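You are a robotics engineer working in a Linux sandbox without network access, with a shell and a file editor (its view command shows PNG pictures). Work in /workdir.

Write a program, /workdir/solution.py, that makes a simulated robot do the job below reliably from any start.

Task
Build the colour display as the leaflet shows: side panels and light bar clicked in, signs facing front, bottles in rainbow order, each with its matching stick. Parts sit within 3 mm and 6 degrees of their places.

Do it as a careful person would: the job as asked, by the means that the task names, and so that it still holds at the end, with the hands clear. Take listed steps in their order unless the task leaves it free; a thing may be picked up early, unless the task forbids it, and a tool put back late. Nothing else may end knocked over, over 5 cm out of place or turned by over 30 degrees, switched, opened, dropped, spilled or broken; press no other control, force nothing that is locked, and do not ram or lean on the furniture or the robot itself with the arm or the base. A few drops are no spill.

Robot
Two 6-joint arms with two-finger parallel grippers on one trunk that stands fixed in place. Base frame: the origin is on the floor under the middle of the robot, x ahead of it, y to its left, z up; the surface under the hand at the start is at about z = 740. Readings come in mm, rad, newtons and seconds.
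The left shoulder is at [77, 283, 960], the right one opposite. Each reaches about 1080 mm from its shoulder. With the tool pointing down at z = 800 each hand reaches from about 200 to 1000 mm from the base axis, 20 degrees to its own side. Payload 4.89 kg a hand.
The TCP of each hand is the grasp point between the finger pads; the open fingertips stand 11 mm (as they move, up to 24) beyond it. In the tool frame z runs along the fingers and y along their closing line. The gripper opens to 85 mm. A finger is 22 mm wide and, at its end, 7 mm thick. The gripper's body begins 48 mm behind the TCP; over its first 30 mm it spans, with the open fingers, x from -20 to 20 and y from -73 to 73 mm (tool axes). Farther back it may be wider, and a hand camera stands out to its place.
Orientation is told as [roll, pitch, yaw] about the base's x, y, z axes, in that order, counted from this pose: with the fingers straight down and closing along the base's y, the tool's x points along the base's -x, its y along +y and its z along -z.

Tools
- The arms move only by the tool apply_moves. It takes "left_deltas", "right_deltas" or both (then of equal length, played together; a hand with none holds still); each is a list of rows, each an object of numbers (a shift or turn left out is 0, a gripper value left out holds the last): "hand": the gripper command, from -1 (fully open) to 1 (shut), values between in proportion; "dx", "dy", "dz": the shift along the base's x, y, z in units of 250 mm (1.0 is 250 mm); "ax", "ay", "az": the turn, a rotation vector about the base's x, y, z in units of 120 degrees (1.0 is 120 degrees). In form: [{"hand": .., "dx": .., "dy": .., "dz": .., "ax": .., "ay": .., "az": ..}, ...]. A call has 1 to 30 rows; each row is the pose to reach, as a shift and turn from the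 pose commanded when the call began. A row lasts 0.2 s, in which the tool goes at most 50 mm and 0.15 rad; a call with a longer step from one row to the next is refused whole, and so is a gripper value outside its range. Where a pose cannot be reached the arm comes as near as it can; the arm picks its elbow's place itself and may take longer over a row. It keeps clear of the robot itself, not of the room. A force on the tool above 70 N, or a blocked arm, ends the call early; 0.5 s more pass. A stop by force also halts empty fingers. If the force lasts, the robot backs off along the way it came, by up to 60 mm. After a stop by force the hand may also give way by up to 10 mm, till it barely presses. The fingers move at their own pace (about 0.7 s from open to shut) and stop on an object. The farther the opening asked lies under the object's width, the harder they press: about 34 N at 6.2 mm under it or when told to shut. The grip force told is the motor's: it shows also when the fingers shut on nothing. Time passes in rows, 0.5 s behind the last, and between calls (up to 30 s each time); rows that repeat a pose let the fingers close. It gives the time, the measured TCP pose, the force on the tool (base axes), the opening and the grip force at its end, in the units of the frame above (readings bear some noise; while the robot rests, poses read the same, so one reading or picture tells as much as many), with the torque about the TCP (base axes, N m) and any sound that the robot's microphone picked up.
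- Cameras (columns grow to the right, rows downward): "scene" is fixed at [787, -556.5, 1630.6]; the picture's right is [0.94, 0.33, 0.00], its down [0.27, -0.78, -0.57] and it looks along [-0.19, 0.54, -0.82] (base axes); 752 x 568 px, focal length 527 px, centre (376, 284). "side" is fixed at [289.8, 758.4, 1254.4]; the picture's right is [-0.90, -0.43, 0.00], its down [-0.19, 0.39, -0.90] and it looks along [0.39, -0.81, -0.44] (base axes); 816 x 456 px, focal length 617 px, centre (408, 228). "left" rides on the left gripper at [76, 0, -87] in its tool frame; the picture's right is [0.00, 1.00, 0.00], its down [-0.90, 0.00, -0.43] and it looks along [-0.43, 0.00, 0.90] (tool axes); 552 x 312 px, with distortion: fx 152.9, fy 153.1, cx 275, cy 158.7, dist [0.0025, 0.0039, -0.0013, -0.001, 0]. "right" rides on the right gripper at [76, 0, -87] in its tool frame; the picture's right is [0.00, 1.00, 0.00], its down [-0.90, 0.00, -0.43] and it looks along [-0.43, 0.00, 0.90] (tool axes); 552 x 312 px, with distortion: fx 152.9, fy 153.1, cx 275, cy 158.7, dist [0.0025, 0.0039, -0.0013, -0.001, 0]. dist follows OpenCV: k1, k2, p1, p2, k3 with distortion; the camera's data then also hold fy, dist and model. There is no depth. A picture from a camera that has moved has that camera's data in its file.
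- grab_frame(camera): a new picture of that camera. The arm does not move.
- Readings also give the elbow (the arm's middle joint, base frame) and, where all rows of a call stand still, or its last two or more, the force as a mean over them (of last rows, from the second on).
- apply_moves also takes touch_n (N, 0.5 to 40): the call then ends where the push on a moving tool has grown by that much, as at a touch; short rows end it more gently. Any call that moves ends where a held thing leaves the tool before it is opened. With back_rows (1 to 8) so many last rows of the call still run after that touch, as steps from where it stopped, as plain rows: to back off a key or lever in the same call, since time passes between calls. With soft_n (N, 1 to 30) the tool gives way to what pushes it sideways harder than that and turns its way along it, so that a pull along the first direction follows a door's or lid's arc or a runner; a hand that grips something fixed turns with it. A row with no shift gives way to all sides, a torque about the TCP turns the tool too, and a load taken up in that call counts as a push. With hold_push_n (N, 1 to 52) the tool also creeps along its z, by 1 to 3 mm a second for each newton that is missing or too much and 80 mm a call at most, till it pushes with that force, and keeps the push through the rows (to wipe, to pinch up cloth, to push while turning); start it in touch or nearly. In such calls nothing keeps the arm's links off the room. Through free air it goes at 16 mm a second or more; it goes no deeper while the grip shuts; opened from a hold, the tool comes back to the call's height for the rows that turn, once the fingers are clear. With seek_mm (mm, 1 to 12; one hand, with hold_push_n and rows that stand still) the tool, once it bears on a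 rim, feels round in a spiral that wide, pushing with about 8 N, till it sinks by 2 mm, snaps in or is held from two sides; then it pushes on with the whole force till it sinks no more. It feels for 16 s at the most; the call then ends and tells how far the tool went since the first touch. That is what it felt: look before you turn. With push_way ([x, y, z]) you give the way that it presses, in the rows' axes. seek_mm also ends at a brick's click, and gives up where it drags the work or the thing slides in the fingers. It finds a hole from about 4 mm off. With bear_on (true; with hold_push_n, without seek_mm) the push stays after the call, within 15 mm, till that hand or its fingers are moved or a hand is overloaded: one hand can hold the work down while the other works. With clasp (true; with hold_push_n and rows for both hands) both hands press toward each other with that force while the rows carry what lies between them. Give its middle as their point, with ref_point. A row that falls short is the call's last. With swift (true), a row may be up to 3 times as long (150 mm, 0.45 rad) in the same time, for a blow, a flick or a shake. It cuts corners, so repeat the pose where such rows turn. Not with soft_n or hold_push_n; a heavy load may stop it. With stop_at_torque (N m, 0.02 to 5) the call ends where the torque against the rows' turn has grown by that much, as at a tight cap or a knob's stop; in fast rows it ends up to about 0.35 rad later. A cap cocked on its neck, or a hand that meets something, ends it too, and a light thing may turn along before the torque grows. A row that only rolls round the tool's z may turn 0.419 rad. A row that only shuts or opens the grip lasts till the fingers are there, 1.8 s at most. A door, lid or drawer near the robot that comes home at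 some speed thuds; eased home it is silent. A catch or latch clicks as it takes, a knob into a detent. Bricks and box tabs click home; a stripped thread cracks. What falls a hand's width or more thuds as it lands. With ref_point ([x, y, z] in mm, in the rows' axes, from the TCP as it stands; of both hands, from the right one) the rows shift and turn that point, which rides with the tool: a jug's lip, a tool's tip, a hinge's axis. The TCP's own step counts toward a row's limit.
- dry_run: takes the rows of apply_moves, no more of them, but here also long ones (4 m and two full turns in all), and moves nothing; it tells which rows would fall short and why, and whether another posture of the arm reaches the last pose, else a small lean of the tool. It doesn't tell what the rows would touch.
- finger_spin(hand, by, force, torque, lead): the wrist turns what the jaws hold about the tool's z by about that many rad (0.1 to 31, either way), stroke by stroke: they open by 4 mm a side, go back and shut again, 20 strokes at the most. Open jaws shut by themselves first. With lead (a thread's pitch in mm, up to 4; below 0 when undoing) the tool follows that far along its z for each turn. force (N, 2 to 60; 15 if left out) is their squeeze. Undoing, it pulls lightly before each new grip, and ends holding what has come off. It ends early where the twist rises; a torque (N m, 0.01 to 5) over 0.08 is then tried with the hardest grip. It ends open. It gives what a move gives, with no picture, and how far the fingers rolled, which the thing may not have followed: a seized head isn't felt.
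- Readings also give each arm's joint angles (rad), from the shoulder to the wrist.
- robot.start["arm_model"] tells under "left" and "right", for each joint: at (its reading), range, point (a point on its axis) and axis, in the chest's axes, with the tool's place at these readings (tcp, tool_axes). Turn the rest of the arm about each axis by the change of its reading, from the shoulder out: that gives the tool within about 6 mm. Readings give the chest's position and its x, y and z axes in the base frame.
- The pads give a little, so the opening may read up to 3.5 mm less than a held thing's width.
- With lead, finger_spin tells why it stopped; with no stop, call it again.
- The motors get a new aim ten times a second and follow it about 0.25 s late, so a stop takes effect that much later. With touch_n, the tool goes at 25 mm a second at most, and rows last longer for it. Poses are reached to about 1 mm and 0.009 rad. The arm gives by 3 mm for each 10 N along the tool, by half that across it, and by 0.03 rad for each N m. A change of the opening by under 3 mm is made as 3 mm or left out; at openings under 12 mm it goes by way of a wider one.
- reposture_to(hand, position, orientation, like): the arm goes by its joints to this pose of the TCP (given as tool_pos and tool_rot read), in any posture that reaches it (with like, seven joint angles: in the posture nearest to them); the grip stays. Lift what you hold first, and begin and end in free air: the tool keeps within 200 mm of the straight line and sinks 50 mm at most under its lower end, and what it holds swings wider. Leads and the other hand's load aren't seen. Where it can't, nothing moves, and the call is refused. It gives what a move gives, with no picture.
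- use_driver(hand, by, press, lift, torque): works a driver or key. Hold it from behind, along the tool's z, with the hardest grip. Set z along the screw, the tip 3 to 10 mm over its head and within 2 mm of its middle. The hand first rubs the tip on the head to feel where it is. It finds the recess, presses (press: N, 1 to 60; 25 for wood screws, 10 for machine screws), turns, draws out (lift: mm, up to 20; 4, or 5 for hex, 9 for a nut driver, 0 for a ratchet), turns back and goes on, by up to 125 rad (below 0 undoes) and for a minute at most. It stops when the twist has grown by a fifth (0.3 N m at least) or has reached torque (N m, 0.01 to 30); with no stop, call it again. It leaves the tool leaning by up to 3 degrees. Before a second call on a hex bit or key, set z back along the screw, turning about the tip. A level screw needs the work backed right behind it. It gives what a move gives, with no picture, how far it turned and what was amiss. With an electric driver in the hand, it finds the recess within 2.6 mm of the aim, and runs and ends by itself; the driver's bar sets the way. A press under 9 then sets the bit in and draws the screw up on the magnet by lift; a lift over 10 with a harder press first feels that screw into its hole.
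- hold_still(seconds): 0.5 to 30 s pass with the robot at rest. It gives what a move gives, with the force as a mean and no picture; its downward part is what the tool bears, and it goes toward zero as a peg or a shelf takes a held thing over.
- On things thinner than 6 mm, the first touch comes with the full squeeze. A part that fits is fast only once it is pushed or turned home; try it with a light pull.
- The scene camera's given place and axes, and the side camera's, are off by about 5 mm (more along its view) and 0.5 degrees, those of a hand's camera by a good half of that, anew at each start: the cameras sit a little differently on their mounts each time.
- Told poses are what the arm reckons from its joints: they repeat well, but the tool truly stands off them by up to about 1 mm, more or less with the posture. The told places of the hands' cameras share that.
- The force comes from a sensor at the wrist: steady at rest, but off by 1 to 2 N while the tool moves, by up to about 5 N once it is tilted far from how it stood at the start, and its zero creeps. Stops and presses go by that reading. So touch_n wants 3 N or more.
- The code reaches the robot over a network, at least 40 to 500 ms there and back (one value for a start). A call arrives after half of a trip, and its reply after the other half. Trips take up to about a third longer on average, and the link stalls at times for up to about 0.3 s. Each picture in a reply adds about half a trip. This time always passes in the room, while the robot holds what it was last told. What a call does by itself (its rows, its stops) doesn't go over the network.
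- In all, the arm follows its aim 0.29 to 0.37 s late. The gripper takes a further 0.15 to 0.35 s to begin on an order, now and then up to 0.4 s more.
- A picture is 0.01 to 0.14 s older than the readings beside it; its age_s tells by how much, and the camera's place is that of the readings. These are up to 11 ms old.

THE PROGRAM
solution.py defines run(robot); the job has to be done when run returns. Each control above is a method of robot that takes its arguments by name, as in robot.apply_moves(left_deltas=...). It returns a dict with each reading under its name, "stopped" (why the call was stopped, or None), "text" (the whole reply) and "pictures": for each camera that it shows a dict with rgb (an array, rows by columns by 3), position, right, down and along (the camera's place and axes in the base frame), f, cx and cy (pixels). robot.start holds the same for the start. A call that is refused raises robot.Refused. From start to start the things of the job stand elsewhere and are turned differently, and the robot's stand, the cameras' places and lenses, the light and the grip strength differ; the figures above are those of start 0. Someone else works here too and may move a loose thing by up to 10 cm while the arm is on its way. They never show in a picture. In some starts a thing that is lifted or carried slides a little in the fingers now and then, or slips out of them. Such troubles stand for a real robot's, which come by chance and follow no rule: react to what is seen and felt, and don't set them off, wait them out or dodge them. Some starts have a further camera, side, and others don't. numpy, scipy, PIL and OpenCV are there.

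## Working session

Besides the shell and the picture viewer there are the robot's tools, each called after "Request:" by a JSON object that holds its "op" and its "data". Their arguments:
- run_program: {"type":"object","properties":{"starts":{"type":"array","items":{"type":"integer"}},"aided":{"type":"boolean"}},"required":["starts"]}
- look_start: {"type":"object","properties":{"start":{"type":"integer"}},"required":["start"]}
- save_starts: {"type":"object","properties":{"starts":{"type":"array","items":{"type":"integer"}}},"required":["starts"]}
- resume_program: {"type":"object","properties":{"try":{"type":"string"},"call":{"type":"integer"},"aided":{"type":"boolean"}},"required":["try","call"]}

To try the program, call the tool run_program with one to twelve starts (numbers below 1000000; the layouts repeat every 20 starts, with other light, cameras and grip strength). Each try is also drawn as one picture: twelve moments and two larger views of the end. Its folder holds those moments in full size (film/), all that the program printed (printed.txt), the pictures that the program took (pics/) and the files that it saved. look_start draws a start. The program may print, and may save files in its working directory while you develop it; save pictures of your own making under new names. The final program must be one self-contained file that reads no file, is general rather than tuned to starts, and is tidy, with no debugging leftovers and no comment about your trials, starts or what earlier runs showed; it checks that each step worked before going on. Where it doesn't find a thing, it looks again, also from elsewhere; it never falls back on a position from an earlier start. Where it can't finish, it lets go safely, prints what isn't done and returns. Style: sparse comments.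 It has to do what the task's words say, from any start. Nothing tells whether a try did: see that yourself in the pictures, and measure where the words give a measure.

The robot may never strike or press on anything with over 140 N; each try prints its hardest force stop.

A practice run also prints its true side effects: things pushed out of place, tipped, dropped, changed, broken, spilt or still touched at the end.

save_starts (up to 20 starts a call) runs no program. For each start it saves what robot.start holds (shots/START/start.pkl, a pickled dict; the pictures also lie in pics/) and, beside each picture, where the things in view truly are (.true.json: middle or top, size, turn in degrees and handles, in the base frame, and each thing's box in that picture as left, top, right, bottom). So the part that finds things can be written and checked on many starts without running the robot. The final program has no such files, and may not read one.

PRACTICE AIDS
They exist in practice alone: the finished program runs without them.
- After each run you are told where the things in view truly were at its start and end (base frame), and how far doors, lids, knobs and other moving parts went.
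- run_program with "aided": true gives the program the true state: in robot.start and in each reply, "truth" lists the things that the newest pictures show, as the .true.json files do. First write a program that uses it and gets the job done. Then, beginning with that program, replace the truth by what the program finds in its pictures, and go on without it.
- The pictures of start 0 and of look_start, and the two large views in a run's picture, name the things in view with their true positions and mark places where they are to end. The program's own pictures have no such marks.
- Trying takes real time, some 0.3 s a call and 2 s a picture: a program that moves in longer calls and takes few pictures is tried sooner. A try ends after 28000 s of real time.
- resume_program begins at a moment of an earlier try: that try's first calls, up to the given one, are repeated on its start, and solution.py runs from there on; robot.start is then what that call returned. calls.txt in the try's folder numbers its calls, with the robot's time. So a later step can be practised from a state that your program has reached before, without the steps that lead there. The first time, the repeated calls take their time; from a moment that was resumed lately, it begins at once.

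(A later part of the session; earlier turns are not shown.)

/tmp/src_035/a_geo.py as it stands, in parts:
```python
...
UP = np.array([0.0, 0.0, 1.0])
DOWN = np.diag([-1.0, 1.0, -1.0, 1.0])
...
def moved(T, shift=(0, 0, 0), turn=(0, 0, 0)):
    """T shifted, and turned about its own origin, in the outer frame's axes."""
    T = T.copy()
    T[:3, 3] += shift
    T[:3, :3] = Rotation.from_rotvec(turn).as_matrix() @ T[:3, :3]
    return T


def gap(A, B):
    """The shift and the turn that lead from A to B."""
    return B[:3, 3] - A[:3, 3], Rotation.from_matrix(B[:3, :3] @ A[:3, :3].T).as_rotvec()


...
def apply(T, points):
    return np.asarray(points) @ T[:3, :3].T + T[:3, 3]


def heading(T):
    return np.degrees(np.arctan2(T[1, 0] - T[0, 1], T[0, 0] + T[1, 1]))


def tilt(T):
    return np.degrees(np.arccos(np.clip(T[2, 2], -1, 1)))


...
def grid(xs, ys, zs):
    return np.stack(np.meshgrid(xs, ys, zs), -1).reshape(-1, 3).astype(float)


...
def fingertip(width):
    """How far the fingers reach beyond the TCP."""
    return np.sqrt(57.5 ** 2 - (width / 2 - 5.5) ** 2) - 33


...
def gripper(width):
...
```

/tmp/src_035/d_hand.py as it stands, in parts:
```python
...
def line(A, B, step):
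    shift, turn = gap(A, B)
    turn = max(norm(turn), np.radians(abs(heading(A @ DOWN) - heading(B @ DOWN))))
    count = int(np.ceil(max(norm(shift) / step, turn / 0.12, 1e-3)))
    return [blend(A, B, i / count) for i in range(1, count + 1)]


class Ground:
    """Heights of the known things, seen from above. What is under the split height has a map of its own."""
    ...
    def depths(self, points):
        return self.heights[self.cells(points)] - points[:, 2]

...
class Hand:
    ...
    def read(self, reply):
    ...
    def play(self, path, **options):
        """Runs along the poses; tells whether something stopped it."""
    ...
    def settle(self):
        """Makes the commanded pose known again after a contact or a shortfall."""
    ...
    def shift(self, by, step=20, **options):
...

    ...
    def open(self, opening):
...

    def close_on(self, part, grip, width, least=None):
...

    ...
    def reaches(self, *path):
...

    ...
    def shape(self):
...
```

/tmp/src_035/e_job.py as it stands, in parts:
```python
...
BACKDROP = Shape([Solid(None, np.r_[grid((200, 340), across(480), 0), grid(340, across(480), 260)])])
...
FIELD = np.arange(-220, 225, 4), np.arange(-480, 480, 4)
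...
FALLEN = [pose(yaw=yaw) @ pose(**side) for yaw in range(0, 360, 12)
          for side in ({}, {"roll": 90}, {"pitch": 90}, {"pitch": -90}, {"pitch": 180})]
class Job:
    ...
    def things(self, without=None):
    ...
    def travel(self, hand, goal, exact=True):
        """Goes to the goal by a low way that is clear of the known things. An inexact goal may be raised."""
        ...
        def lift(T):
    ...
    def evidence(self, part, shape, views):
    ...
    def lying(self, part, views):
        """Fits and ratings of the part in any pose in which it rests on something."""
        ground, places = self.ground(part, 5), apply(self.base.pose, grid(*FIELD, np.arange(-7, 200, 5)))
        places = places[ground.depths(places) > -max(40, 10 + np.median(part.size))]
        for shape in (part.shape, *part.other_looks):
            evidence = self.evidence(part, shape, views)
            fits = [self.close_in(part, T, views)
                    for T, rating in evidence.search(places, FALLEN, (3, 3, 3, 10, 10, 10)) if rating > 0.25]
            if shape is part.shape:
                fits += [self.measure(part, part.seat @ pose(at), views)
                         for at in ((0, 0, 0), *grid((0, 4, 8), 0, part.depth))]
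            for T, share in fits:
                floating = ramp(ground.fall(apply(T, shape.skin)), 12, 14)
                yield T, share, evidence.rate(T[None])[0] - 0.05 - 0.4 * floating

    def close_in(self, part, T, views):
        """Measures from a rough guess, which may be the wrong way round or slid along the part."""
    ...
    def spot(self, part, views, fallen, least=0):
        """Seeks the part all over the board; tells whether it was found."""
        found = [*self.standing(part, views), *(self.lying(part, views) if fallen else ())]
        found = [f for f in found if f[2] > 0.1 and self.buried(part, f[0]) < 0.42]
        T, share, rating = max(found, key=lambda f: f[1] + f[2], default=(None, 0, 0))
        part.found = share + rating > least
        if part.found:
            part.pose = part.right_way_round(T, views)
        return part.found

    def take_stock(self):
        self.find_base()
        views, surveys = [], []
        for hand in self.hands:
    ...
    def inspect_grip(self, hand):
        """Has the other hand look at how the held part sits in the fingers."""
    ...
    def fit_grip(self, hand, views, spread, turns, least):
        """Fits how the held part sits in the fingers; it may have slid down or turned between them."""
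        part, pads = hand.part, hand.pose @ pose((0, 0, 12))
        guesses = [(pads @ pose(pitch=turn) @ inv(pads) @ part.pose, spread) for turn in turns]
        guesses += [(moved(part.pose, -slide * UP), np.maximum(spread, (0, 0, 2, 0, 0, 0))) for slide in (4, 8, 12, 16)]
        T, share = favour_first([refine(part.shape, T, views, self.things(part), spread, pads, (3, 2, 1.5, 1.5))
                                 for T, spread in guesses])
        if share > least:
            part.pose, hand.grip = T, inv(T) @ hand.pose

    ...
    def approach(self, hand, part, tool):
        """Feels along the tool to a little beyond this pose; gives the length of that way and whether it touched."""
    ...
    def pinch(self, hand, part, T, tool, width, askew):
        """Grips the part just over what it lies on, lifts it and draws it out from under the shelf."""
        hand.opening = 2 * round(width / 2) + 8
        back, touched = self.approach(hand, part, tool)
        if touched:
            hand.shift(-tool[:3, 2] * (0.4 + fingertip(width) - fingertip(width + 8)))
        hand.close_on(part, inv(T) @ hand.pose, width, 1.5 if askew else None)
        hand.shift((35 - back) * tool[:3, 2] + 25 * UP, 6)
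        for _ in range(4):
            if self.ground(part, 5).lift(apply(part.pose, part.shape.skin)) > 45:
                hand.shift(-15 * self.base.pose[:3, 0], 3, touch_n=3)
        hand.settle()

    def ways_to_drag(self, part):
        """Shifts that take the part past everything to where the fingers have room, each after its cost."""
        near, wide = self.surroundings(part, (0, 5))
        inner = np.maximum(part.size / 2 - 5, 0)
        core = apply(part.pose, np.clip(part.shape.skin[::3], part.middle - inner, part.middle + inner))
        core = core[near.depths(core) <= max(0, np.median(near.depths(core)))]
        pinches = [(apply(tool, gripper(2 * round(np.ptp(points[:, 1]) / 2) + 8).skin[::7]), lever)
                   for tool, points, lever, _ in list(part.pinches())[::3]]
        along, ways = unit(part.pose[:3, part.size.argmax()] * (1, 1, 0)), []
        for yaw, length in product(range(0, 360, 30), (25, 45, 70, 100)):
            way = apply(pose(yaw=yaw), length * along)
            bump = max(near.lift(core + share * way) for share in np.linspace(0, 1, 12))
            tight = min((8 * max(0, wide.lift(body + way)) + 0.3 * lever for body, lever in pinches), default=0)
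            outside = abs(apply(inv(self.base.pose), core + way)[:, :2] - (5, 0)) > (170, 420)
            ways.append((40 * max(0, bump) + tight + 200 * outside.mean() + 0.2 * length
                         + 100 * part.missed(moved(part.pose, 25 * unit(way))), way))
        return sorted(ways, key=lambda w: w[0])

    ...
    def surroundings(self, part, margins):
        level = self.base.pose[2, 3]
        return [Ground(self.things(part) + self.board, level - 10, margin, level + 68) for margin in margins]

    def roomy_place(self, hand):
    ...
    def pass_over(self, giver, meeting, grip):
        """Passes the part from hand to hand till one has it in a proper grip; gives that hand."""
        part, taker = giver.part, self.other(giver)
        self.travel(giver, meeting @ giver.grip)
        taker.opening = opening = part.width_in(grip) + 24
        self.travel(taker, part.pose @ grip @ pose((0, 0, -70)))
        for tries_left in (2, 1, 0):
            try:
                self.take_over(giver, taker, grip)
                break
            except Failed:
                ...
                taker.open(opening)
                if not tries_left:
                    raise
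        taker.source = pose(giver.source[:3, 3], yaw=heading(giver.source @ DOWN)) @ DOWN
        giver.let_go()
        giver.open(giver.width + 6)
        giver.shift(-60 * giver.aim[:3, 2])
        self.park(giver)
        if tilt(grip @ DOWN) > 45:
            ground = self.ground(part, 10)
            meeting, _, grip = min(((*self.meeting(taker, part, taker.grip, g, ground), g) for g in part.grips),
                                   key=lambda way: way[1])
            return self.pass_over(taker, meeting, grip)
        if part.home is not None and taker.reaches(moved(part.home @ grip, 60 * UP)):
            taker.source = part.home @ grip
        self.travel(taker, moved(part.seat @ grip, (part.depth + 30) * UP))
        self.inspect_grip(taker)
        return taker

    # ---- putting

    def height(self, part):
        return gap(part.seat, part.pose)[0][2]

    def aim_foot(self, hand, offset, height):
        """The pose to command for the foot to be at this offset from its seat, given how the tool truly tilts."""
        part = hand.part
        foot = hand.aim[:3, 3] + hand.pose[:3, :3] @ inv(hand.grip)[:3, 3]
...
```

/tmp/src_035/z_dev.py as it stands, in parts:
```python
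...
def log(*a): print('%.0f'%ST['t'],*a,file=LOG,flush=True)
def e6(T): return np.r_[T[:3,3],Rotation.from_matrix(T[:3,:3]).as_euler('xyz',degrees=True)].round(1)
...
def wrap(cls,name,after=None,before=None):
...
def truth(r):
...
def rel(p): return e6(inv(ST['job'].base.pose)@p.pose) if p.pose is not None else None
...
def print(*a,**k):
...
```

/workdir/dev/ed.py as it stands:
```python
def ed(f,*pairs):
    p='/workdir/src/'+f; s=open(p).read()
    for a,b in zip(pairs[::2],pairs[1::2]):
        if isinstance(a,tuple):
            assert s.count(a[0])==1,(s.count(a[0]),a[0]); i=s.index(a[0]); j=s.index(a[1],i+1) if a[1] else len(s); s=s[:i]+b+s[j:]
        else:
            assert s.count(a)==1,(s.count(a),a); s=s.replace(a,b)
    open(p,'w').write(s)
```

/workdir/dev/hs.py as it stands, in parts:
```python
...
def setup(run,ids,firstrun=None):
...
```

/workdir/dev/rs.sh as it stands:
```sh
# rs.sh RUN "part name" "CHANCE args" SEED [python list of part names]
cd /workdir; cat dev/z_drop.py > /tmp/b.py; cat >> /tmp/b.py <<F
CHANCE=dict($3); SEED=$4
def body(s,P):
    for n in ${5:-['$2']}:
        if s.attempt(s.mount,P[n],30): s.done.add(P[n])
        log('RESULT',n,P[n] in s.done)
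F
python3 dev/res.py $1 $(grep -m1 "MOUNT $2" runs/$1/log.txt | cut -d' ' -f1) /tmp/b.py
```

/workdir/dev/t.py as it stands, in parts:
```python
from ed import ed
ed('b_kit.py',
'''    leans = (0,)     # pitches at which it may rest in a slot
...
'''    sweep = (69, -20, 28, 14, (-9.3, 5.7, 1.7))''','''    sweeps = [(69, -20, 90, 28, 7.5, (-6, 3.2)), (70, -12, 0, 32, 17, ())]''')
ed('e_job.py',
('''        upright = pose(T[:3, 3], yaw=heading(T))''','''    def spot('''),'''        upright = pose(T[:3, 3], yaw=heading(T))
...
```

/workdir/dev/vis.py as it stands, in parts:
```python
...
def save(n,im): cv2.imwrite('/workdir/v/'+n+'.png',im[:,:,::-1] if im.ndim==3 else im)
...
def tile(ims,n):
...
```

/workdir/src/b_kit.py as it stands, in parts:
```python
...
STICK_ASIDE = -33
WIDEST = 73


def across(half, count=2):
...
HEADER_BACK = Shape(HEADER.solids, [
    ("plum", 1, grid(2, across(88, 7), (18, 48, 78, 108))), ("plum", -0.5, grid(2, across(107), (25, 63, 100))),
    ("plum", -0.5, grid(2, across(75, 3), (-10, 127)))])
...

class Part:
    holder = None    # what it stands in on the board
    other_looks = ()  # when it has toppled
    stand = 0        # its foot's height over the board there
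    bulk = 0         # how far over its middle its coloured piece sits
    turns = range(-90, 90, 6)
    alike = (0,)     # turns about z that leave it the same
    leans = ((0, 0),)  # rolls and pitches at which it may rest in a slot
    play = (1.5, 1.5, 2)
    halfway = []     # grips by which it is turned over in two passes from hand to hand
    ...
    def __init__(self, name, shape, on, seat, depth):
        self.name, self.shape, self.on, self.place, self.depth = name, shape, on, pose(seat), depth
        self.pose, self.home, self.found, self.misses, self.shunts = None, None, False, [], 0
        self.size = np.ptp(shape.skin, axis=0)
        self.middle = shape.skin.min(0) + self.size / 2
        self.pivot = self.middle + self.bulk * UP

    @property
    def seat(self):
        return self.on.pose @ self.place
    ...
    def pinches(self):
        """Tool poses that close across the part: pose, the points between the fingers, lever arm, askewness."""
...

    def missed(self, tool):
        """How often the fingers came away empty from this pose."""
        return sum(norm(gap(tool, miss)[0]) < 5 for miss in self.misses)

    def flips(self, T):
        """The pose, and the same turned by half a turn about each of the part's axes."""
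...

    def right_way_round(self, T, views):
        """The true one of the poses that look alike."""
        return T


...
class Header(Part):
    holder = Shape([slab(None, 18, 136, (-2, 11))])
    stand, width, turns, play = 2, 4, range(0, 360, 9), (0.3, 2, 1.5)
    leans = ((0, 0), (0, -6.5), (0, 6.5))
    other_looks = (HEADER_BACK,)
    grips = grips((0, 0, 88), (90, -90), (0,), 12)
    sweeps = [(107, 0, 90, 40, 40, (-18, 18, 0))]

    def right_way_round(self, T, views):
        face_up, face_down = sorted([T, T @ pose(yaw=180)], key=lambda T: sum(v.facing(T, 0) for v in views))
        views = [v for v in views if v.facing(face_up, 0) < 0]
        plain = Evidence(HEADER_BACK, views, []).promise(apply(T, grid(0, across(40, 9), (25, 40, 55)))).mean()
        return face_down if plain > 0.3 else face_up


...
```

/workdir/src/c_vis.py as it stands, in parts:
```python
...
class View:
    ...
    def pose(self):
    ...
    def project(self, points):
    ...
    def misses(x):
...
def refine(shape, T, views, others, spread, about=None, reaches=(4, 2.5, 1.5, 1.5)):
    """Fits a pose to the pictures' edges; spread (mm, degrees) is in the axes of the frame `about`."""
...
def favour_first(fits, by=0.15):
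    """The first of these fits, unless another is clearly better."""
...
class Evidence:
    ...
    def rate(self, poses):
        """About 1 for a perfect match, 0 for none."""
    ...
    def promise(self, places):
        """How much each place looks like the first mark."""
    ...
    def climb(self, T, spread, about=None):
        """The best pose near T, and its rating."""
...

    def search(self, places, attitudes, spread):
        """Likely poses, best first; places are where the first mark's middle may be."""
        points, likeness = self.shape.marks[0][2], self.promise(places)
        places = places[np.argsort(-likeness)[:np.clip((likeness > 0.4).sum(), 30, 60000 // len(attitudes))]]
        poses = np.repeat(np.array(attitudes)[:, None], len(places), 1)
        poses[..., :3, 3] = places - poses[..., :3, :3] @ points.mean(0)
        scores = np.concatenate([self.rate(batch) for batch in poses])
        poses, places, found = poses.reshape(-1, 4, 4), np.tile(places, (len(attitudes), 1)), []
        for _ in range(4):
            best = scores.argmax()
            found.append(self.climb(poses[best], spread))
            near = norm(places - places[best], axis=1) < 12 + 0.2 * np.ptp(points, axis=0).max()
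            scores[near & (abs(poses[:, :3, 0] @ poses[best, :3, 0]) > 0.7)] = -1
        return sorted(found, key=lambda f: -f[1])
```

View /workdir/v/a.png

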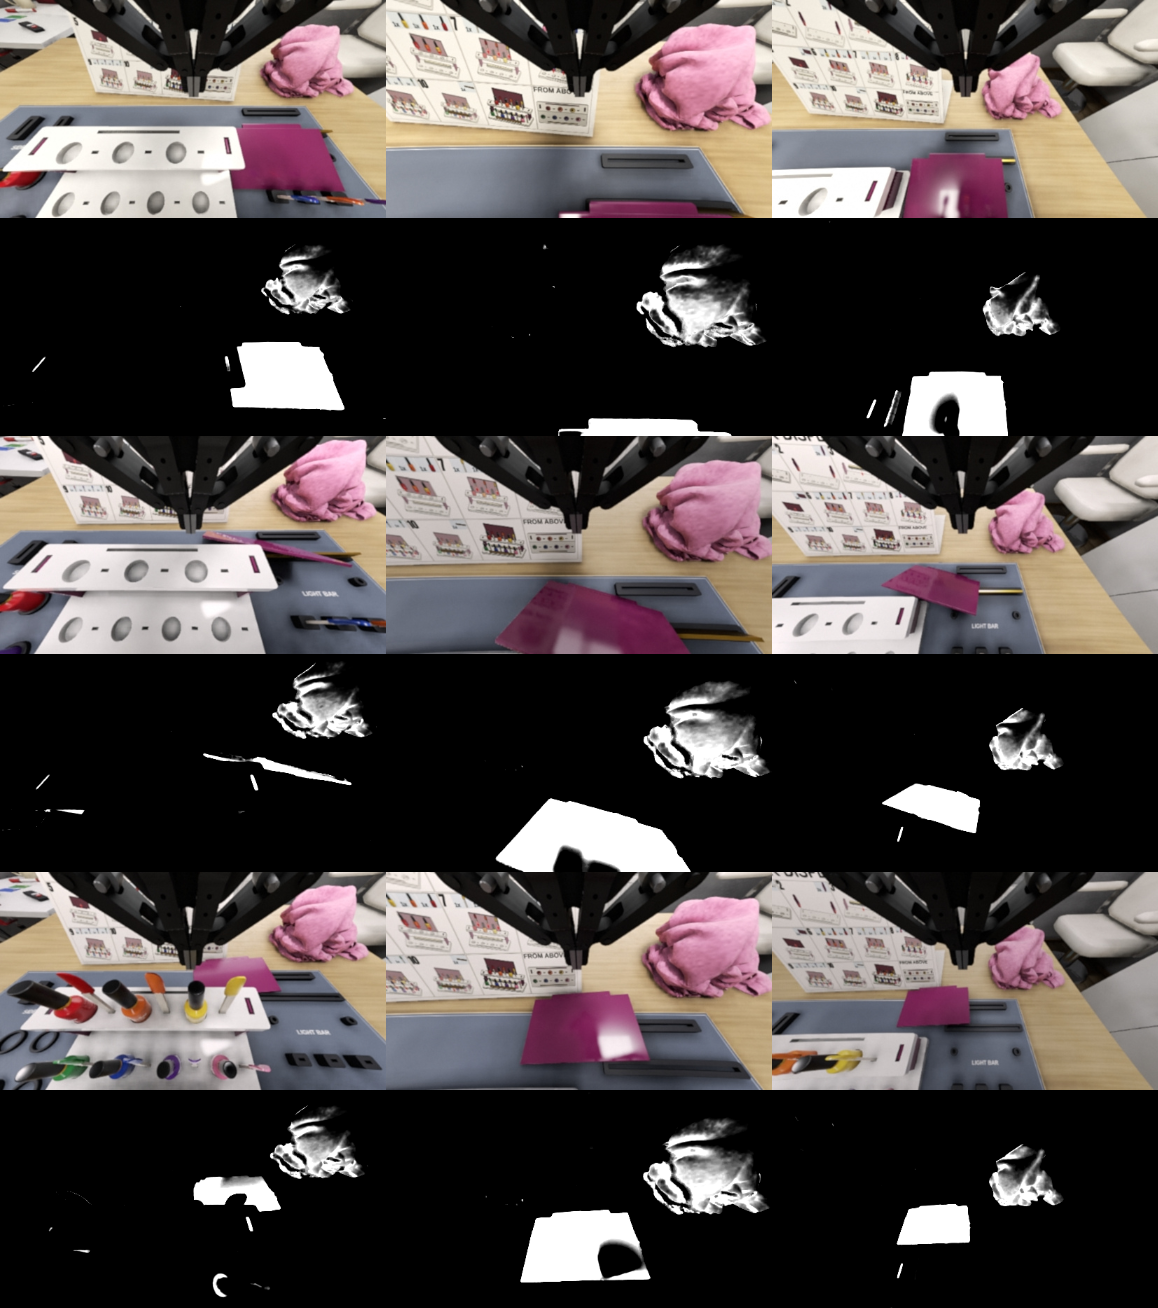

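```bash
cd /workdir; cat > /tmp/e.py <<'E'
exec(open('dev/hs.py').read())
p=PARTS['header sign']
def true(v,j,sign=-1):
    t=v.truth['header sign']; return pose(t['centre'],pitch=sign*t['tilt'],yaw=t['yaw']+90)@pose(-p.middle)
def er(T,G): return '%.0fmm %.0fdeg'%(norm(apply(T,p.middle)-apply(G,p.middle)),min(np.degrees(norm(gap(F,G)[1])) for F in p.flips(T)))
for run,ids in (('035_start40',range(41,44)),('035_start40',range(41,60)),('035_start47',range(50,53)),('035_start47',range(50,69)),('035_start47',range(251,254))):
    j,vs=setup(run,ids); G=true(vs[-1],j); E=j.evidence(p,HEADER_BACK,vs)
    ground, places = j.ground(p, 5), apply(j.base.pose, grid(*FIELD, np.arange(-7, 200, 5)))
    places = places[ground.depths(places) > -max(40, 10 + np.median(p.size))]
    C=E.climb(G,(3,3,3,3,3,3))
    print(run,len(vs),'true',E.rate(G[None]),er(C[0],G),'%.2f'%C[1],len(places),(E.promise(places)>.4).sum(), 'close_in %.2f'%j.close_in(p,C[0],vs)[1])
    for sp in ((3,3,3,10,10,10),(15,15,15,20,20,20)):
        t=time.time(); F=E.search(places,FALLEN,sp); print('  ',sp,[(er(T,G),round(float(r),2)) for T,r in F],'%.0fs'%(time.time()-t))
        for k in range(3):
            F=[E.climb(T,(10,10,10,12,12,12)) for T,r in F]; print('       ',[(er(T,G),round(float(r),2)) for T,r in F],'%.0fs'%(time.time()-t))
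E
python3 /tmp/e.py
```

```text
035_start40 3 true [0.74] 7mm 6deg 0.80 762401 31313 close_in 0.71
   (3, 3, 3, 10, 10, 10) [('68mm 26deg', 0.7), ('80mm 73deg', 0.65), ('79mm 84deg', 0.55), ('69mm 86deg', 0.51)] 3s
        [('42mm 18deg', 0.64), ('85mm 77deg', 0.6), ('73mm 86deg', 0.32), ('58mm 93deg', 0.54)] 3s
        [('27mm 13deg', 0.72), ('85mm 80deg', 0.61), ('58mm 90deg', 0.66), ('58mm 90deg', 0.58)] 4s
        [('7mm 13deg', 0.74), ('84mm 80deg', 0.61), ('60mm 89deg', 0.58), ('58mm 89deg', 0.66)] 4s
   (15, 15, 15, 20, 20, 20) [('33mm 15deg', 0.71), ('71mm 58deg', 0.68), ('67mm 90deg', 0.56), ('59mm 83deg', 0.51)] 3s
        [('19mm 23deg', 0.72), ('67mm 59deg', 0.68), ('68mm 88deg', 0.64), ('56mm 89deg', 0.65)] 3s
        [('5mm 11deg', 0.72), ('68mm 61deg', 0.71), ('64mm 88deg', 0.62), ('58mm 89deg', 0.65)] 4s
        [('5mm 5deg', 0.77), ('69mm 65deg', 0.66), ('61mm 88deg', 0.53), ('58mm 89deg', 0.67)] 4s
035_start40 19 true [0.64] 5mm 3deg 0.66 762401 21272 close_in 0.77
   (3, 3, 3, 10, 10, 10) [('41mm 83deg', 0.42), ('51mm 37deg', 0.4), ('42mm 77deg', 0.39), ('66mm 96deg', 0.39)] 7s
        [('36mm 81deg', 0.45), ('28mm 19deg', 0.5), ('34mm 79deg', 0.34), ('65mm 94deg', 0.39)] 8s
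        [('37mm 80deg', 0.43), ('9mm 2deg', 0.64), ('21mm 86deg', 0.37), ('65mm 92deg', 0.37)] 8s
        [('38mm 81deg', 0.44), ('9mm 3deg', 0.64), ('14mm 91deg', 0.4), ('63mm 93deg', 0.41)] 9s
   (15, 15, 15, 20, 20, 20) [('20mm 5deg', 0.53), ('34mm 73deg', 0.4), ('36mm 104deg', 0.36), ('61mm 90deg', 0.35)] 7s
        [('9mm 1deg', 0.64), ('25mm 61deg', 0.46), ('40mm 100deg', 0.43), ('57mm 91deg', 0.38)] 7s
        [('9mm 3deg', 0.64), ('20mm 57deg', 0.47), ('41mm 102deg', 0.42), ('61mm 92deg', 0.37)] 8s
        [('9mm 3deg', 0.64), ('21mm 58deg', 0.46), ('43mm 99deg', 0.44), ('63mm 93deg', 0.38)] 8s
035_start47 3 true [0.61] 5mm 3deg 0.76 762426 24411 close_in 0.64
   (3, 3, 3, 10, 10, 10) [('24mm 28deg', 0.49), ('20mm 56deg', 0.44), ('21mm 97deg', 0.37), ('73mm 48deg', 0.37)] 3s
        [('10mm 4deg', 0.71), ('27mm 64deg', 0.48), ('20mm 104deg', 0.27), ('74mm 65deg', 0.2)] 4s
        [('7mm 3deg', 0.7), ('29mm 80deg', 0.42), ('18mm 107deg', 0.36), ('79mm 72deg', 0.44)] 4s
        [('7mm 3deg', 0.71), ('32mm 84deg', 0.44), ('22mm 104deg', 0.37), ('73mm 69deg', 0.35)] 4s
   (15, 15, 15, 20, 20, 20) [('13mm 17deg', 0.5), ('19mm 32deg', 0.48), ('18mm 31deg', 0.32), ('68mm 31deg', 0.18)] 3s
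        [('7mm 4deg', 0.71), ('16mm 10deg', 0.67), ('5mm 5deg', 0.7), ('72mm 9deg', 0.47)] 4s
        [('7mm 3deg', 0.7), ('13mm 5deg', 0.7), ('7mm 2deg', 0.72), ('81mm 9deg', 0.51)] 4s
        [('7mm 3deg', 0.7), ('9mm 3deg', 0.73), ('6mm 3deg', 0.72), ('85mm 12deg', 0.48)] 4s
035_start47 19 true [0.49] 4mm 4deg 0.57 762426 10020 close_in 0.67
   (3, 3, 3, 10, 10, 10) [('6mm 39deg', 0.39), ('17mm 58deg', 0.3), ('17mm 103deg', 0.29), ('57mm 47deg', 0.24)] 7s
        [('6mm 5deg', 0.51), ('17mm 32deg', 0.41), ('18mm 99deg', 0.3), ('48mm 32deg', 0.26)] 8s
        [('5mm 2deg', 0.54), ('8mm 6deg', 0.53), ('28mm 94deg', 0.29), ('41mm 21deg', 0.31)] 8s
        [('5mm 2deg', 0.55), ('4mm 1deg', 0.54), ('37mm 93deg', 0.32), ('22mm 10deg', 0.37)] 9s
   (15, 15, 15, 20, 20, 20) [('6mm 21deg', 0.44), ('14mm 29deg', 0.39), ('41mm 67deg', 0.25), ('19mm 93deg', 0.19)] 7s
        [('4mm 2deg', 0.51), ('9mm 5deg', 0.53), ('34mm 79deg', 0.28), ('24mm 95deg', 0.26)] 8s
        [('5mm 2deg', 0.54), ('4mm 1deg', 0.54), ('30mm 78deg', 0.28), ('32mm 95deg', 0.34)] 8s
        [('4mm 2deg', 0.55), ('5mm 2deg', 0.55), ('30mm 78deg', 0.29), ('37mm 91deg', 0.3)] 9s
035_start47 3 true [0.79] 4mm 8deg 0.84 759269 31363 close_in 0.81
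   (3, 3, 3, 10, 10, 10) [('68mm 8deg', 0.53), ('69mm 84deg', 0.53), ('81mm 101deg', 0.53), ('67mm 110deg', 0.46)] 3s
        [('33mm 12deg', 0.69), ('59mm 86deg', 0.38), ('79mm 91deg', 0.46), ('52mm 107deg', 0.53)] 4s
        [('12mm 7deg', 0.8), ('52mm 84deg', 0.49), ('75mm 79deg', 0.44), ('43mm 106deg', 0.54)] 4s
        [('4mm 10deg', 0.82), ('45mm 86deg', 0.5), ('69mm 77deg', 0.48), ('35mm 91deg', 0.58)] 4s
   (15, 15, 15, 20, 20, 20) [('28mm 11deg', 0.73), ('35mm 46deg', 0.64), ('45mm 88deg', 0.49), ('67mm 73deg', 0.43)] 3s
        [('7mm 9deg', 0.81), ('25mm 33deg', 0.69), ('40mm 90deg', 0.6), ('65mm 69deg', 0.49)] 4s
        [('5mm 8deg', 0.81), ('13mm 12deg', 0.82), ('39mm 92deg', 0.58), ('58mm 66deg', 0.51)] 4s
        [('6mm 8deg', 0.81), ('11mm 8deg', 0.82), ('38mm 92deg', 0.58), ('57mm 65deg', 0.54)] 4s
```

```bash
cd /workdir; python3 - <<'E'
import sys; sys.path.insert(0,'dev')
from ed import ed
ed('c_vis.py','''    def search(self, places, attitudes, spread):''','''    def roam(self, T, rating):
        """Climbs on from a rated pose, at first in steps that suit the shape's size."""
        step, roamed = np.repeat([np.ptp(self.shape.skin) / 50, 5], 3), (T, rating)
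        for steps in (4, 4, 4, 2, 1):
            roamed = self.climb(roamed[0], steps * step)
        return favour_first([(T, rating), roamed], 0.02)

    def search(self, places, attitudes, spread):''')
ed('e_job.py','''            fits = [self.close_in(part, T, views)
                    for T, rating in evidence.search(places, FALLEN, (3, 3, 3, 10, 10, 10)) if rating > 0.25]
''','''            guesses = [evidence.roam(*guess) for guess in evidence.search(places, FALLEN, (3, 3, 3, 10, 10, 10))]
            fits = [self.close_in(part, T, views) for T, rating in guesses if rating > 0.25]
''','''> -max(40, 10 + np.median(part.size))]
''','''> -max(40, 10 + np.median(part.size))]
        places = places[::13 if isinstance(part, Header) else 1]
''')
E
python3 dev/spots.py 035_start40 - 350 433 & python3 dev/spots.py 035_start47 - 376 445 1714 1783; wait
```

```text
350 | header sign | 41 | 3 | 28s | [  45. -244.   18.] | [  45. -243.   17.] 105 0.74+0.70 | [  45. -243.   18.] 105 0.67+0.69 | [  40. -200.   42.] 102 0.25+0.55
433 | header sign | 41 | 19 | 95s | [  45. -244.   18.] | [  46. -244.   17.] 106 0.77+0.59 | [  46. -244.   17.] 106 0.77+0.59 | [  46. -244.   17.] 106 0.77+0.59
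376 | header sign | 50 | 3 | 27s | [ 104. -171.   40.] | [ 105. -171.   39.] 46 0.64+0.65 | [ 105. -171.   39.] 46 0.64+0.65 | [  82. -166.   37.] 90 0.15+0.38
445 | header sign | 50 | 19 | 93s | [ 104. -171.   40.] | [ 105. -171.   39.] 46 0.67+0.49 | [ 105. -171.   39.] 46 0.67+0.44 | [ 105. -171.   39.] 46 0.67+0.44
1714 | header sign | 251 | 3 | 28s | [ 154. -148.    9.] | [ 155. -148.    9.] 89 0.81+0.76 | [ 155. -148.    9.] 89 0.81+0.76 | [ 154. -115.    7.] 92 0.38+0.43
1783 | header sign | 251 | 19 | 90s | [ 154. -148.    9.] | [ 155. -149.   10.] 89 0.77+0.63 | [ 155. -149.   10.] 89 0.77+0.63 | [ 155. -149.   10.] 89 0.77+0.63
```

```bash
cd /workdir; cat > /tmp/e.py <<'E'
exec(open('dev/hs.py').read())
ims=[]
for run,ids in (('035_start40',[40,42,43]),('035_start49',[18,20,22])):
    j,vs=setup(run,ids[::-1]) 
    for v in vs:
        im=v.rgb.copy()
        def seg(a,b,c):
            P=np.linspace(a,b,30); W=apply(j.base.pose,P); ok=apply(inv(v.pose),W)[:,2]>10
            cv2.polylines(im,[v.project(W[ok]).round().astype(np.int32)],False,c,1)
        seg((200,-480,0),(200,480,0),(255,0,0))
        C=[(232,-200,-7),(232,200,-7),(352,200,262),(352,-200,262)]
        for a,b in zip(C,C[1:]+C[:1]): seg(a,b,(0,255,0))
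        ims.append(im[::-1,::-1].copy())
save('a',tile(ims,3))
E
python3 /tmp/e.py
```

```text
(no output)
```

View /workdir/v/a.png

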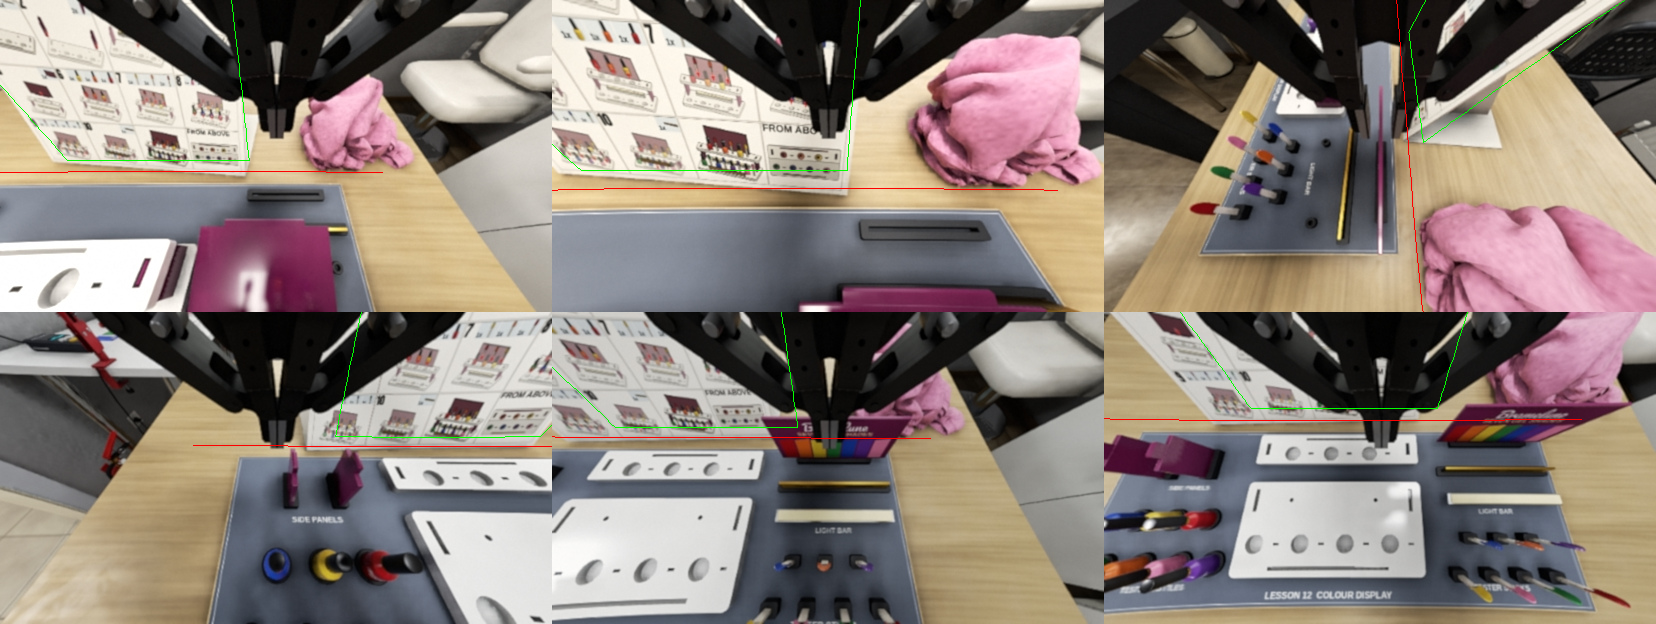

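```bash
cd /workdir; python3 - <<'E'
import sys; sys.path.insert(0,'dev')
from ed import ed
ed('b_kit.py','WIDEST = 73\n','WIDEST = 73\nHOOK = 36\n',
'''class Part:
''','''def hook(rim, slant, depth):
    """The tool's pose with one finger so far under a point of a flat part's rim, slanting down at this angle."""
    return rim @ pose(roll=slant) @ pose((0, HOOK / 2, depth - fingertip(HOOK)))


class Part:
''',
'''    def missed(self, tool):''','''    def rims(self):
        """Frames on the lower rim of a part that is too wide to pinch: z into it, y out of its upper face."""
        return []

    def missed(self, tool):''',
'''    grips = grips((0, 0, 88), (90, -90), (0,), 12)
''','''    halfway = [pose((0, 68 * side, 55), roll=-90 * side) @ grip
               for grip in grips((0, 0, 0), (90, -90), (0,), 12) for side in (-1, 1)]
    grips = grips((0, 0, 88), (90, -90), (0,), 12)
''',
'''    def right_way_round(self, T, views):
        face_up, face_down = sorted([T, T @ pose(yaw=180)]''','''    def rims(self):
        spots = ([(y, 115, 180) for y in across(64, 5)] + [(y, 0, 0) for y in across(46, 3)]
                 + [(95 * side, z, 90 * side) for side in (-1, 1) for z in (32, 47, 62, 77, 92)])
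        T = self.pose @ pose(yaw=180 * (self.pose[2, 0] < 0))
        return [T @ pose((-2, y, z), roll) @ pose(yaw=-90) for y, z, roll in spots]

    def right_way_round(self, T, views):
        face_up, face_down = sorted([T, T @ pose(yaw=180)]''')
ed('e_job.py','''        part.pose = part.right_way_round(T, views)
        for _, tool, width, askew''','''        part.pose = part.right_way_round(T, views)
        for rim, path, held in self.ways_to_raise(part):
            if giver.reaches(moved(path[0], 60 * UP), *path[::3], path[-1]):
                self.raise_edge(giver, part, rim, path, held)
                return self.bring(giver)
        for _, tool, width, askew''',
('''        """Grips the part just over what it lies on, lifts''','''    def ways_to_drag'''),
'''        """Grips the part just over what it lies on and lifts it."""
        hand.opening = 2 * round(width / 2) + 8
        back, touched = self.approach(hand, part, tool)
        if touched:
            hand.shift(-tool[:3, 2] * (0.4 + fingertip(width) - fingertip(width + 8)))
        hand.close_on(part, inv(T) @ hand.pose, width, 1.5 if askew else None)
        self.lift_out(hand, (35 - back) * tool[:3, 2])

    def lift_out(self, hand, back):
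        """Lifts the held part and draws it out from under the shelf."""
        part = hand.part
        hand.shift(back + 25 * UP, 6)
        for _ in range(4):
            if self.ground(part, 5).lift(apply(part.pose, part.shape.skin)) > 45:
                side = np.sign(apply(inv(self.base.pose) @ part.pose, part.middle)[0] - 55)
                hand.shift(15 * side * self.base.pose[:3, 0], 3, touch_n=3)
        hand.settle()

    def ways_to_raise(self, part):
        """Paths that slip a finger under an edge and raise it till the part lies along the fingers, best first.

        Each comes with its place on the rim and the grip that it ends in.
        """
        (near, wide), body, starts = self.surroundings(part, (0, 5)), gripper(HOOK).skin[::3], []
        for rim, slant, depth, yaw in product(part.rims(), range(0, 56, 5), (14, 8, 3), (0, 180)):
            tool = hook(rim, slant, depth) @ pose(yaw=yaw)
            if tilt(tool @ DOWN) < 54 and near.lift(apply(tool, body)) < 1:
                cost = (slant - 3 * depth + 5 * max(0, wide.lift(apply(tool, body)) + 2) + 70 * abs(rim[2, 0])
                        + 0.2 * abs(heading(tool @ DOWN)) + 0.5 * abs(apply(inv(rim) @ part.pose, part.middle)[0]))
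                starts.append((cost + 60 * part.missed(rim), rim, slant, depth, yaw))
        for _, rim, slant, depth, yaw in sorted(starts, key=lambda s: s[0])[:80]:
            T, place, path, steps = part.pose, inv(part.pose) @ rim, [hook(rim, slant, depth)], slant // 5 + 1
            for step in range(1, steps + 1):
                points = apply(T, part.shape.skin[::5])
                foot = pose(points[(near.depths(points) + 0.05 * points @ rim[:3, 2]).argmax()])
                T = moved(foot, turn=np.radians(5) * rim[:3, 0]) @ inv(foot) @ T
                path.append(hook(T @ place, max(slant - 5 * step, 0), depth + (24 - depth) * step / steps))
                if max(near.lift(points) - 10, near.lift(apply(path[-1] @ pose(yaw=yaw), body))) > 1:
                    break
            else:
                yield rim, [tool @ pose(yaw=yaw) for tool in path], place @ pose((0, part.width / 2, 0), yaw=yaw)

    def raise_edge(self, hand, part, rim, path, held):
        part.misses.append(rim)
        hand.opening = HOOK
        before = moved(path[0], -7 * rim[:3, 2])
        touched = self.approach(hand, part, before)[1]
        path = [moved(T, gap(before, hand.aim)[0] + 0.6 * touched * UP + rim[:3, 2]) for T in [before] + path]
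        hand.play([T for a, b in zip(path, path[1:]) for T in line(a, b, 5)], touch_n=15)
        hand.close_on(part, held, part.width)
        self.lift_out(hand, 0)

''',
'''                   for tool, points, lever, _ in list(part.pinches())[::3]]
''','''                   for tool, points, lever, _ in list(part.pinches())[::3]]
        pinches += [(apply(hook(rim, 45, 3), gripper(HOOK).skin[::7]), 0) for rim in part.rims()]
''',
'''        return [Ground(self.things(part) + self.board, level - 10, margin, level + 68) for margin in margins]
''','''        return [Ground(self.things(part) + self.board + [(BACKDROP, self.base.pose)] * (margin > 0),
                       level - 10, margin, level + 68) for margin in margins]
''',
'''        """Passes the part from hand to hand till one has it in a proper grip; gives that hand."""
''','',
('''        if tilt(grip @ DOWN) > 45:''','''    # ---- putting'''),
'''        if part.home is not None and tilt(grip @ DOWN) < 45 and taker.reaches(moved(part.home @ grip, 60 * UP)):
            taker.source = part.home @ grip
        return self.bring(taker)

    def bring(self, hand):
        """Passes a part on till a hand has it from above, and brings it over its seat; gives that hand."""
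        part = hand.part
        if tilt(hand.grip @ DOWN) > 45:
            ground = self.ground(part, 10)
            ways = [(*self.meeting(hand, part, hand.grip, grip, ground), grip) for grip in part.grips + part.halfway]
            meeting, _, grip = min(ways, key=lambda way: way[1])
            return self.pass_over(hand, meeting, grip)
        self.travel(hand, moved(part.seat @ hand.grip, (part.depth + 30) * UP))
        self.inspect_grip(hand)
        return hand

''')
E
cat >> src/z_dev.py <<'E'
wrap(Job,'raise_edge',before=lambda s,h,p,rim,path,held:log('  WAYS raise',h.side,rel(p),e6(inv(p.pose)@rim).round(),e6(inv(rim)@path[0]).round(),e6(path[0]@DOWN).round(),len(path)))
E
cat > /tmp/e.py <<'E'
exec(open('dev/hs.py').read())
p=PARTS['header sign']
def true(v,j,sign=-1):
    t=v.truth['header sign']; return pose(t['centre'],pitch=sign*t['tilt'],yaw=t['yaw']+90)@pose(-p.middle)
for run,ids in (('035_start40',range(41,44)),('035_start47',range(50,53)),('035_start47',range(251,254))):
    j,vs=setup(run,ids); G=true(vs[-1],j); E=j.evidence(p,HEADER_BACK,vs)
    T,s=j.close_in(p,E.climb(G,(3,3,3,3,3,3))[0],vs); p.pose=p.right_way_round(T,vs); print(e6(inv(j.base.pose)@p.pose),s)
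    t=time.time(); W=list(j.ways_to_raise(p)); print(len(W),time.time()-t)
    for rim,path,held in W[:40:5]: print('   ',e6(inv(p.pose)@rim)[:3].round(),e6(inv(rim)@path[0])[3:].round(),e6(inv(j.base.pose)@path[0]@DOWN).round(),e6(inv(j.base.pose)@path[-1]@DOWN).round())
E
python3 /tmp/e.py
```

```text
[ 100.76 -243.46   33.32 -179.5   -74.    178.92] 0.7059264399399257
0 0.3330867290496826
[ 145.41 -181.55   -1.03   -0.61  -46.31  -14.06] 0.6420491036038752
0 0.34688305854797363
[ 212.48 -146.05    8.99  -83.81  -85.49   85.93] 0.813938194437288
80 0.6932823657989502
    [ -2. -95.  32.] [50.  0.  0.] [ 184. -233.   33.   36.    0.    2.] [ 181. -133.  172.   31.    0.    2.]
    [ -2. -95.  32.] [55.  0.  0.] [ 184. -234.   37.   31.    0.    2.] [ 181. -118.  178.   26.    0.    2.]
    [ -2. -95.  92.] [50.  0.  0.] [ 124. -235.   33.   36.    0.    2.] [ 121. -135.  172.   31.    0.    2.]
    [ -2. -95.  92.] [40.  0.  0.] [ 124. -242.   39.   46.    0.    2.] [ 122. -164.  156.   41.    0.    2.]
    [ -2. -95.  92.] [40.  0.  0.] [ 124. -246.   42.   46.    0.    2.] [ 122. -164.  156.   41.    0.    2.]
    [ -2. -95.  92.] [55.  0.  0.] [ 124. -233.   32.   31.    0.    2.] [ 121. -120.  179.   26.    0.    2.]
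    [ -2. -95.  92.] [-40.   0. 180.] [ 124. -238.   34.  -46.   -0. -178.] [ 122. -164.  156.  -41.   -0. -178.]
    [ -2. -95.  32.] [35.  0.  0.] [ 184. -246.   41.   51.    0.    2.] [ 183. -175.  145.   46.    0.    2.]<sys>:0: UserWarning: Gimbal lock detected. Setting third angle to zero since it is not possible to uniquely determine all angles.
```

```bash
cd /workdir; python3 - <<'E'
import sys; sys.path.insert(0,'dev')
from ed import ed
ed('b_kit.py','''        self.pivot = self.middle + self.bulk * UP
''','''        self.pivot = self.middle + self.bulk * UP
        inner = np.maximum(self.size / 2 - 5, 0)
        self.core = np.clip(shape.skin[::3], self.middle - inner, self.middle + inner)
''')
ed('e_job.py','''        inner = np.maximum(part.size / 2 - 5, 0)
        core = apply(part.pose, np.clip(part.shape.skin[::3], part.middle - inner, part.middle + inner))
''','''        core = apply(part.pose, part.core)
''','''                points = apply(T, part.shape.skin[::5])
                foot = pose(points[(near.depths(points) + 0.05 * points @ rim[:3, 2]).argmax()])
''','''                core = apply(T, part.core)
                depths = near.depths(core)
                foot = pose(core[(depths.clip(max=-2) + 0.05 * core @ rim[:3, 2]).argmax()])
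''','''                if max(near.lift(points) - 10, near.lift(apply(path[-1] @ pose(yaw=yaw), body))) > 1:
''','''                if (depths > 8).mean() > 0.02 or near.lift(apply(path[-1] @ pose(yaw=yaw), body)) > 1:
''')
E
python3 /tmp/e.py 2>&1 | cut -c1-150
```

```text
<sys>:0: UserWarning: Gimbal lock detected. Setting third angle to zero since it is not possible to uniquely determine all angles.
[ 100.76 -243.46   33.32 -179.5   -74.    178.92] 0.7059264399399257
76 0.6543056964874268
    [-2.  0.  0.] [30.  0.  0.] [ 102. -243.   58.   44.    0.   89.] [  51. -243.   98.   39.    0.   89.]
    [-2.  0.  0.] [-35.   0. 180.] [ 100. -243.   58.  -39.   -0.  -91.] [  43. -243.  102.  -34.   -0.  -91.]
    [ -2. -46.   0.] [35.  0.  0.] [ 100. -289.   58.   39.    0.   89.] [  42. -289.  103.   34.    0.   89.]
    [-2.  0.  0.] [30.  0.  0.] [  99. -243.   55.   44.    0.   89.] [  51. -243.   98.   39.    0.   89.]
    [ -2. -46.   0.] [55.  0.  0.] [  89. -289.   52.   19.    0.   89.] [   5. -288.  113.   14.    0.   89.]
    [-2.  0.  0.] [-45.   0. 180.] [  95. -243.   58.  -29.   -0.  -91.] [  25. -242.  109.  -24.   -0.  -91.]
    [ -2. -46.   0.] [45.  0.  0.] [  95. -289.   58.   29.    0.   89.] [  24. -288.  109.   24.    0.   89.]
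    [-2. 46.  0.] [30.  0.  0.] [ 103. -197.   58.   44.    0.   89.] [  52. -197.   98.   39.    0.   89.]
[ 145.41 -181.55   -1.03   -0.61  -46.31  -14.06] 0.6420491036038752
80 0.5051698684692383
    [ -2. -32. 115.] [  0.   0. 180.] [  61. -192.   97.  -46.    0.   76.] [  76. -196.   95.  -41.    0.   76.]
    [ -2. -32. 115.] [-15.   0. 180.] [  66. -193.   94.  -31.    0.   76.] [ 101. -202.  108.  -26.    0.   76.]
    [ -2. -32. 115.] [15.  0. -0.] [  66. -193.   94.   31.   -0. -104.] [ 101. -202.  108.   26.   -0. -104.]
    [ -2. -32. 115.] [-25.   0. 180.] [  69. -194.   92.  -21.    0.   76.] [ 119. -207.  112.  -16.    0.   76.]
    [ -2. -32. 115.] [ 5.  0. -0.] [  59. -192.  100.   41.   -0. -104.] [  84. -198.  100.   36.   -0. -104.]
    [ -2. -32. 115.] [-15.   0. 180.] [  63. -193.   99.  -31.    0.   76.] [ 101. -202.  108.  -26.    0.   76.]
    [ -2. -32. 115.] [30.  0.  0.] [  70. -194.   91.   16.   -0. -104.] [ 129. -209.  113.   11.   -0. -104.]
    [ -2. -32. 115.] [ 0.  0. -0.] [  54. -190.  104.   46.   -0. -104.] [  76. -196.   95.   41.   -0. -104.]
[ 212.48 -146.05    8.99  -83.81  -85.49   85.93] 0.813938194437288
80 0.6743345260620117
    [ -2. -95.  32.] [50.  0.  0.] [ 184. -233.   33.   36.    0.    2.] [ 181. -137.  169.   31.    0.    2.]
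    [ -2. -95.  32.] [55.  0.  0.] [ 184. -234.   37.   31.    0.    2.] [ 181. -122.  175.   26.    0.    2.]
    [ -2. -95.  92.] [50.  0.  0.] [ 124. -235.   33.   36.    0.    2.] [ 122. -139.  169.   31.    0.    2.]
    [ -2. -95.  92.] [40.  0.  0.] [ 124. -242.   39.   46.    0.    2.] [ 122. -167.  153.   41.    0.    2.]
    [ -2. -95.  92.] [40.  0.  0.] [ 124. -246.   42.   46.    0.    2.] [ 122. -167.  153.   41.    0.    2.]
    [ -2. -95.  92.] [55.  0.  0.] [ 124. -233.   32.   31.    0.    2.] [ 121. -125.  176.   26.    0.    2.]
    [ -2. -95.  92.] [-40.   0. 180.] [ 124. -238.   34.  -46.   -0. -178.] [ 122. -167.  153.  -41.   -0. -178.]
    [ -2. -95.  32.] [35.  0.  0.] [ 184. -246.   41.   51.    0.    2.] [ 183. -178.  143.   46.    0.    2.]
```

```bash
cd /workdir; python3 - <<'E'
import sys; sys.path.insert(0,'dev')
from ed import ed
ed('e_job.py','''        T, share = favour_first([refine(part.shape, T, views, self.things(part), spread, pads, (3, 2, 1.5, 1.5))
                                 for T, spread in guesses])
''','''        fits = [refine(part.shape, T, views, self.things(part), spread, pads, (3, 2, 1.5, 1.5)) for T, spread in guesses]
        if len(views) > 1:
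            fits += [refine(part.shape, T, views, self.things(part), np.multiply(spread, (4, 1, 3, 1, 1, 1)), pads,
                            (14, 10, 7, 4, 2, 1.5)) for T, _ in guesses[::3]]
        T, share = favour_first(fits)
''')
E
bash dev/rs.sh 035_start41 "header sign" "Header=4" 1
```

```text
LONG 1152 121
1813 solution.py
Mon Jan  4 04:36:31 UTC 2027
shot 38 t 253.2 call ['132', '253.3', 's', 'grab_frame']
```

Request:
{"op": "resume_program", "data": {"try": "035_start41", "call": 132, "aided": true}}

```text
start 41: the program ran to its end; ended at 1136 s after 351 calls; force stops 0; side effects: none; picture: runs/036_start41/film.png
truly, at the start (base frame, mm): upper display shelf middle [829.0, -50.0, 756.0], turned -90.0 degrees; header sign middle [845.0, -328.0, 809.0], turned -90.0 degrees; red tester bottle middle [707.0, 160.0, 784.0], turned -115.0 degrees; orange tester bottle middle [642.0, 240.0, 784.0], turned -78.0 degrees; yellow tester bottle middle [707.0, 215.0, 784.0], turned -91.0 degrees; red tester stick middle [630.0, -383.0, 788.0], turned -90.0 degrees; orange tester stick middle [680.0, -314.0, 788.0], turned -90.0 degrees; yellow tester stick middle [630.0, -245.0, 788.0], turned -90.0 degrees; green tester bottle middle [642.0, 295.0, 784.0], turned -104.0 degrees; blue tester bottle middle [707.0, 270.0, 784.0], turned -67.0 degrees; purple tester bottle middle [642.0, 135.0, 784.0], turned -80.0 degrees; pink tester bottle middle [642.0, 185.0, 784.0], turned -93.0 degrees; green tester stick middle [630.0, -337.0, 788.0], turned -90.0 degrees; blue tester stick middle [680.0, -268.0, 788.0], turned -90.0 degrees; purple tester stick middle [680.0, -360.0, 788.0], turned -90.0 degrees; pink tester stick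 middle [630.0, -291.0, 788.0], turned -90.0 degrees
truly, at the end (base frame, mm): upper display shelf middle [811.0, -42.0, 756.0], turned -89.0 degrees; header sign middle [729.0, -46.0, 782.0], turned -89.0 degrees; red tester bottle middle [708.0, 160.0, 784.0], turned -115.0 degrees; orange tester bottle middle [642.0, 240.0, 784.0], turned -78.0 degrees; yellow tester bottle middle [708.0, 215.0, 784.0], turned -91.0 degrees; red tester stick middle [633.0, -383.0, 788.0], turned -90.0 degrees; orange tester stick middle [683.0, -314.0, 788.0], turned -90.0 degrees; yellow tester stick middle [633.0, -245.0, 788.0], turned -90.0 degrees; green tester bottle middle [642.0, 295.0, 784.0], turned -104.0 degrees; blue tester bottle middle [707.0, 270.0, 784.0], turned -67.0 degrees; purple tester bottle middle [643.0, 135.0, 784.0], turned -80.0 degrees; pink tester bottle middle [643.0, 185.0, 784.0], turned -93.0 degrees; green tester stick middle [633.0, -337.0, 788.0], turned -90.0 degrees; blue tester stick middle [683.0, -268.0, 788.0], turned -90.0 degrees; purple tester stick middle [683.0, -360.0, 788.0], turned -90.0 degrees; pink tester stick middle [633.0, -291.0, 788.0], turned -90.0 degrees
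header sign: dropped
header sign: it doesn't go in
header sign: it had to be drawn to where there is more room
Not done: header sign, red bottle, orange bottle, yellow bottle, red stick, orange stick, yellow stick, green bottle, blue bottle, purple bottle, pink bottle, green stick, blue stick, purple stick, pink stick, front sign
```

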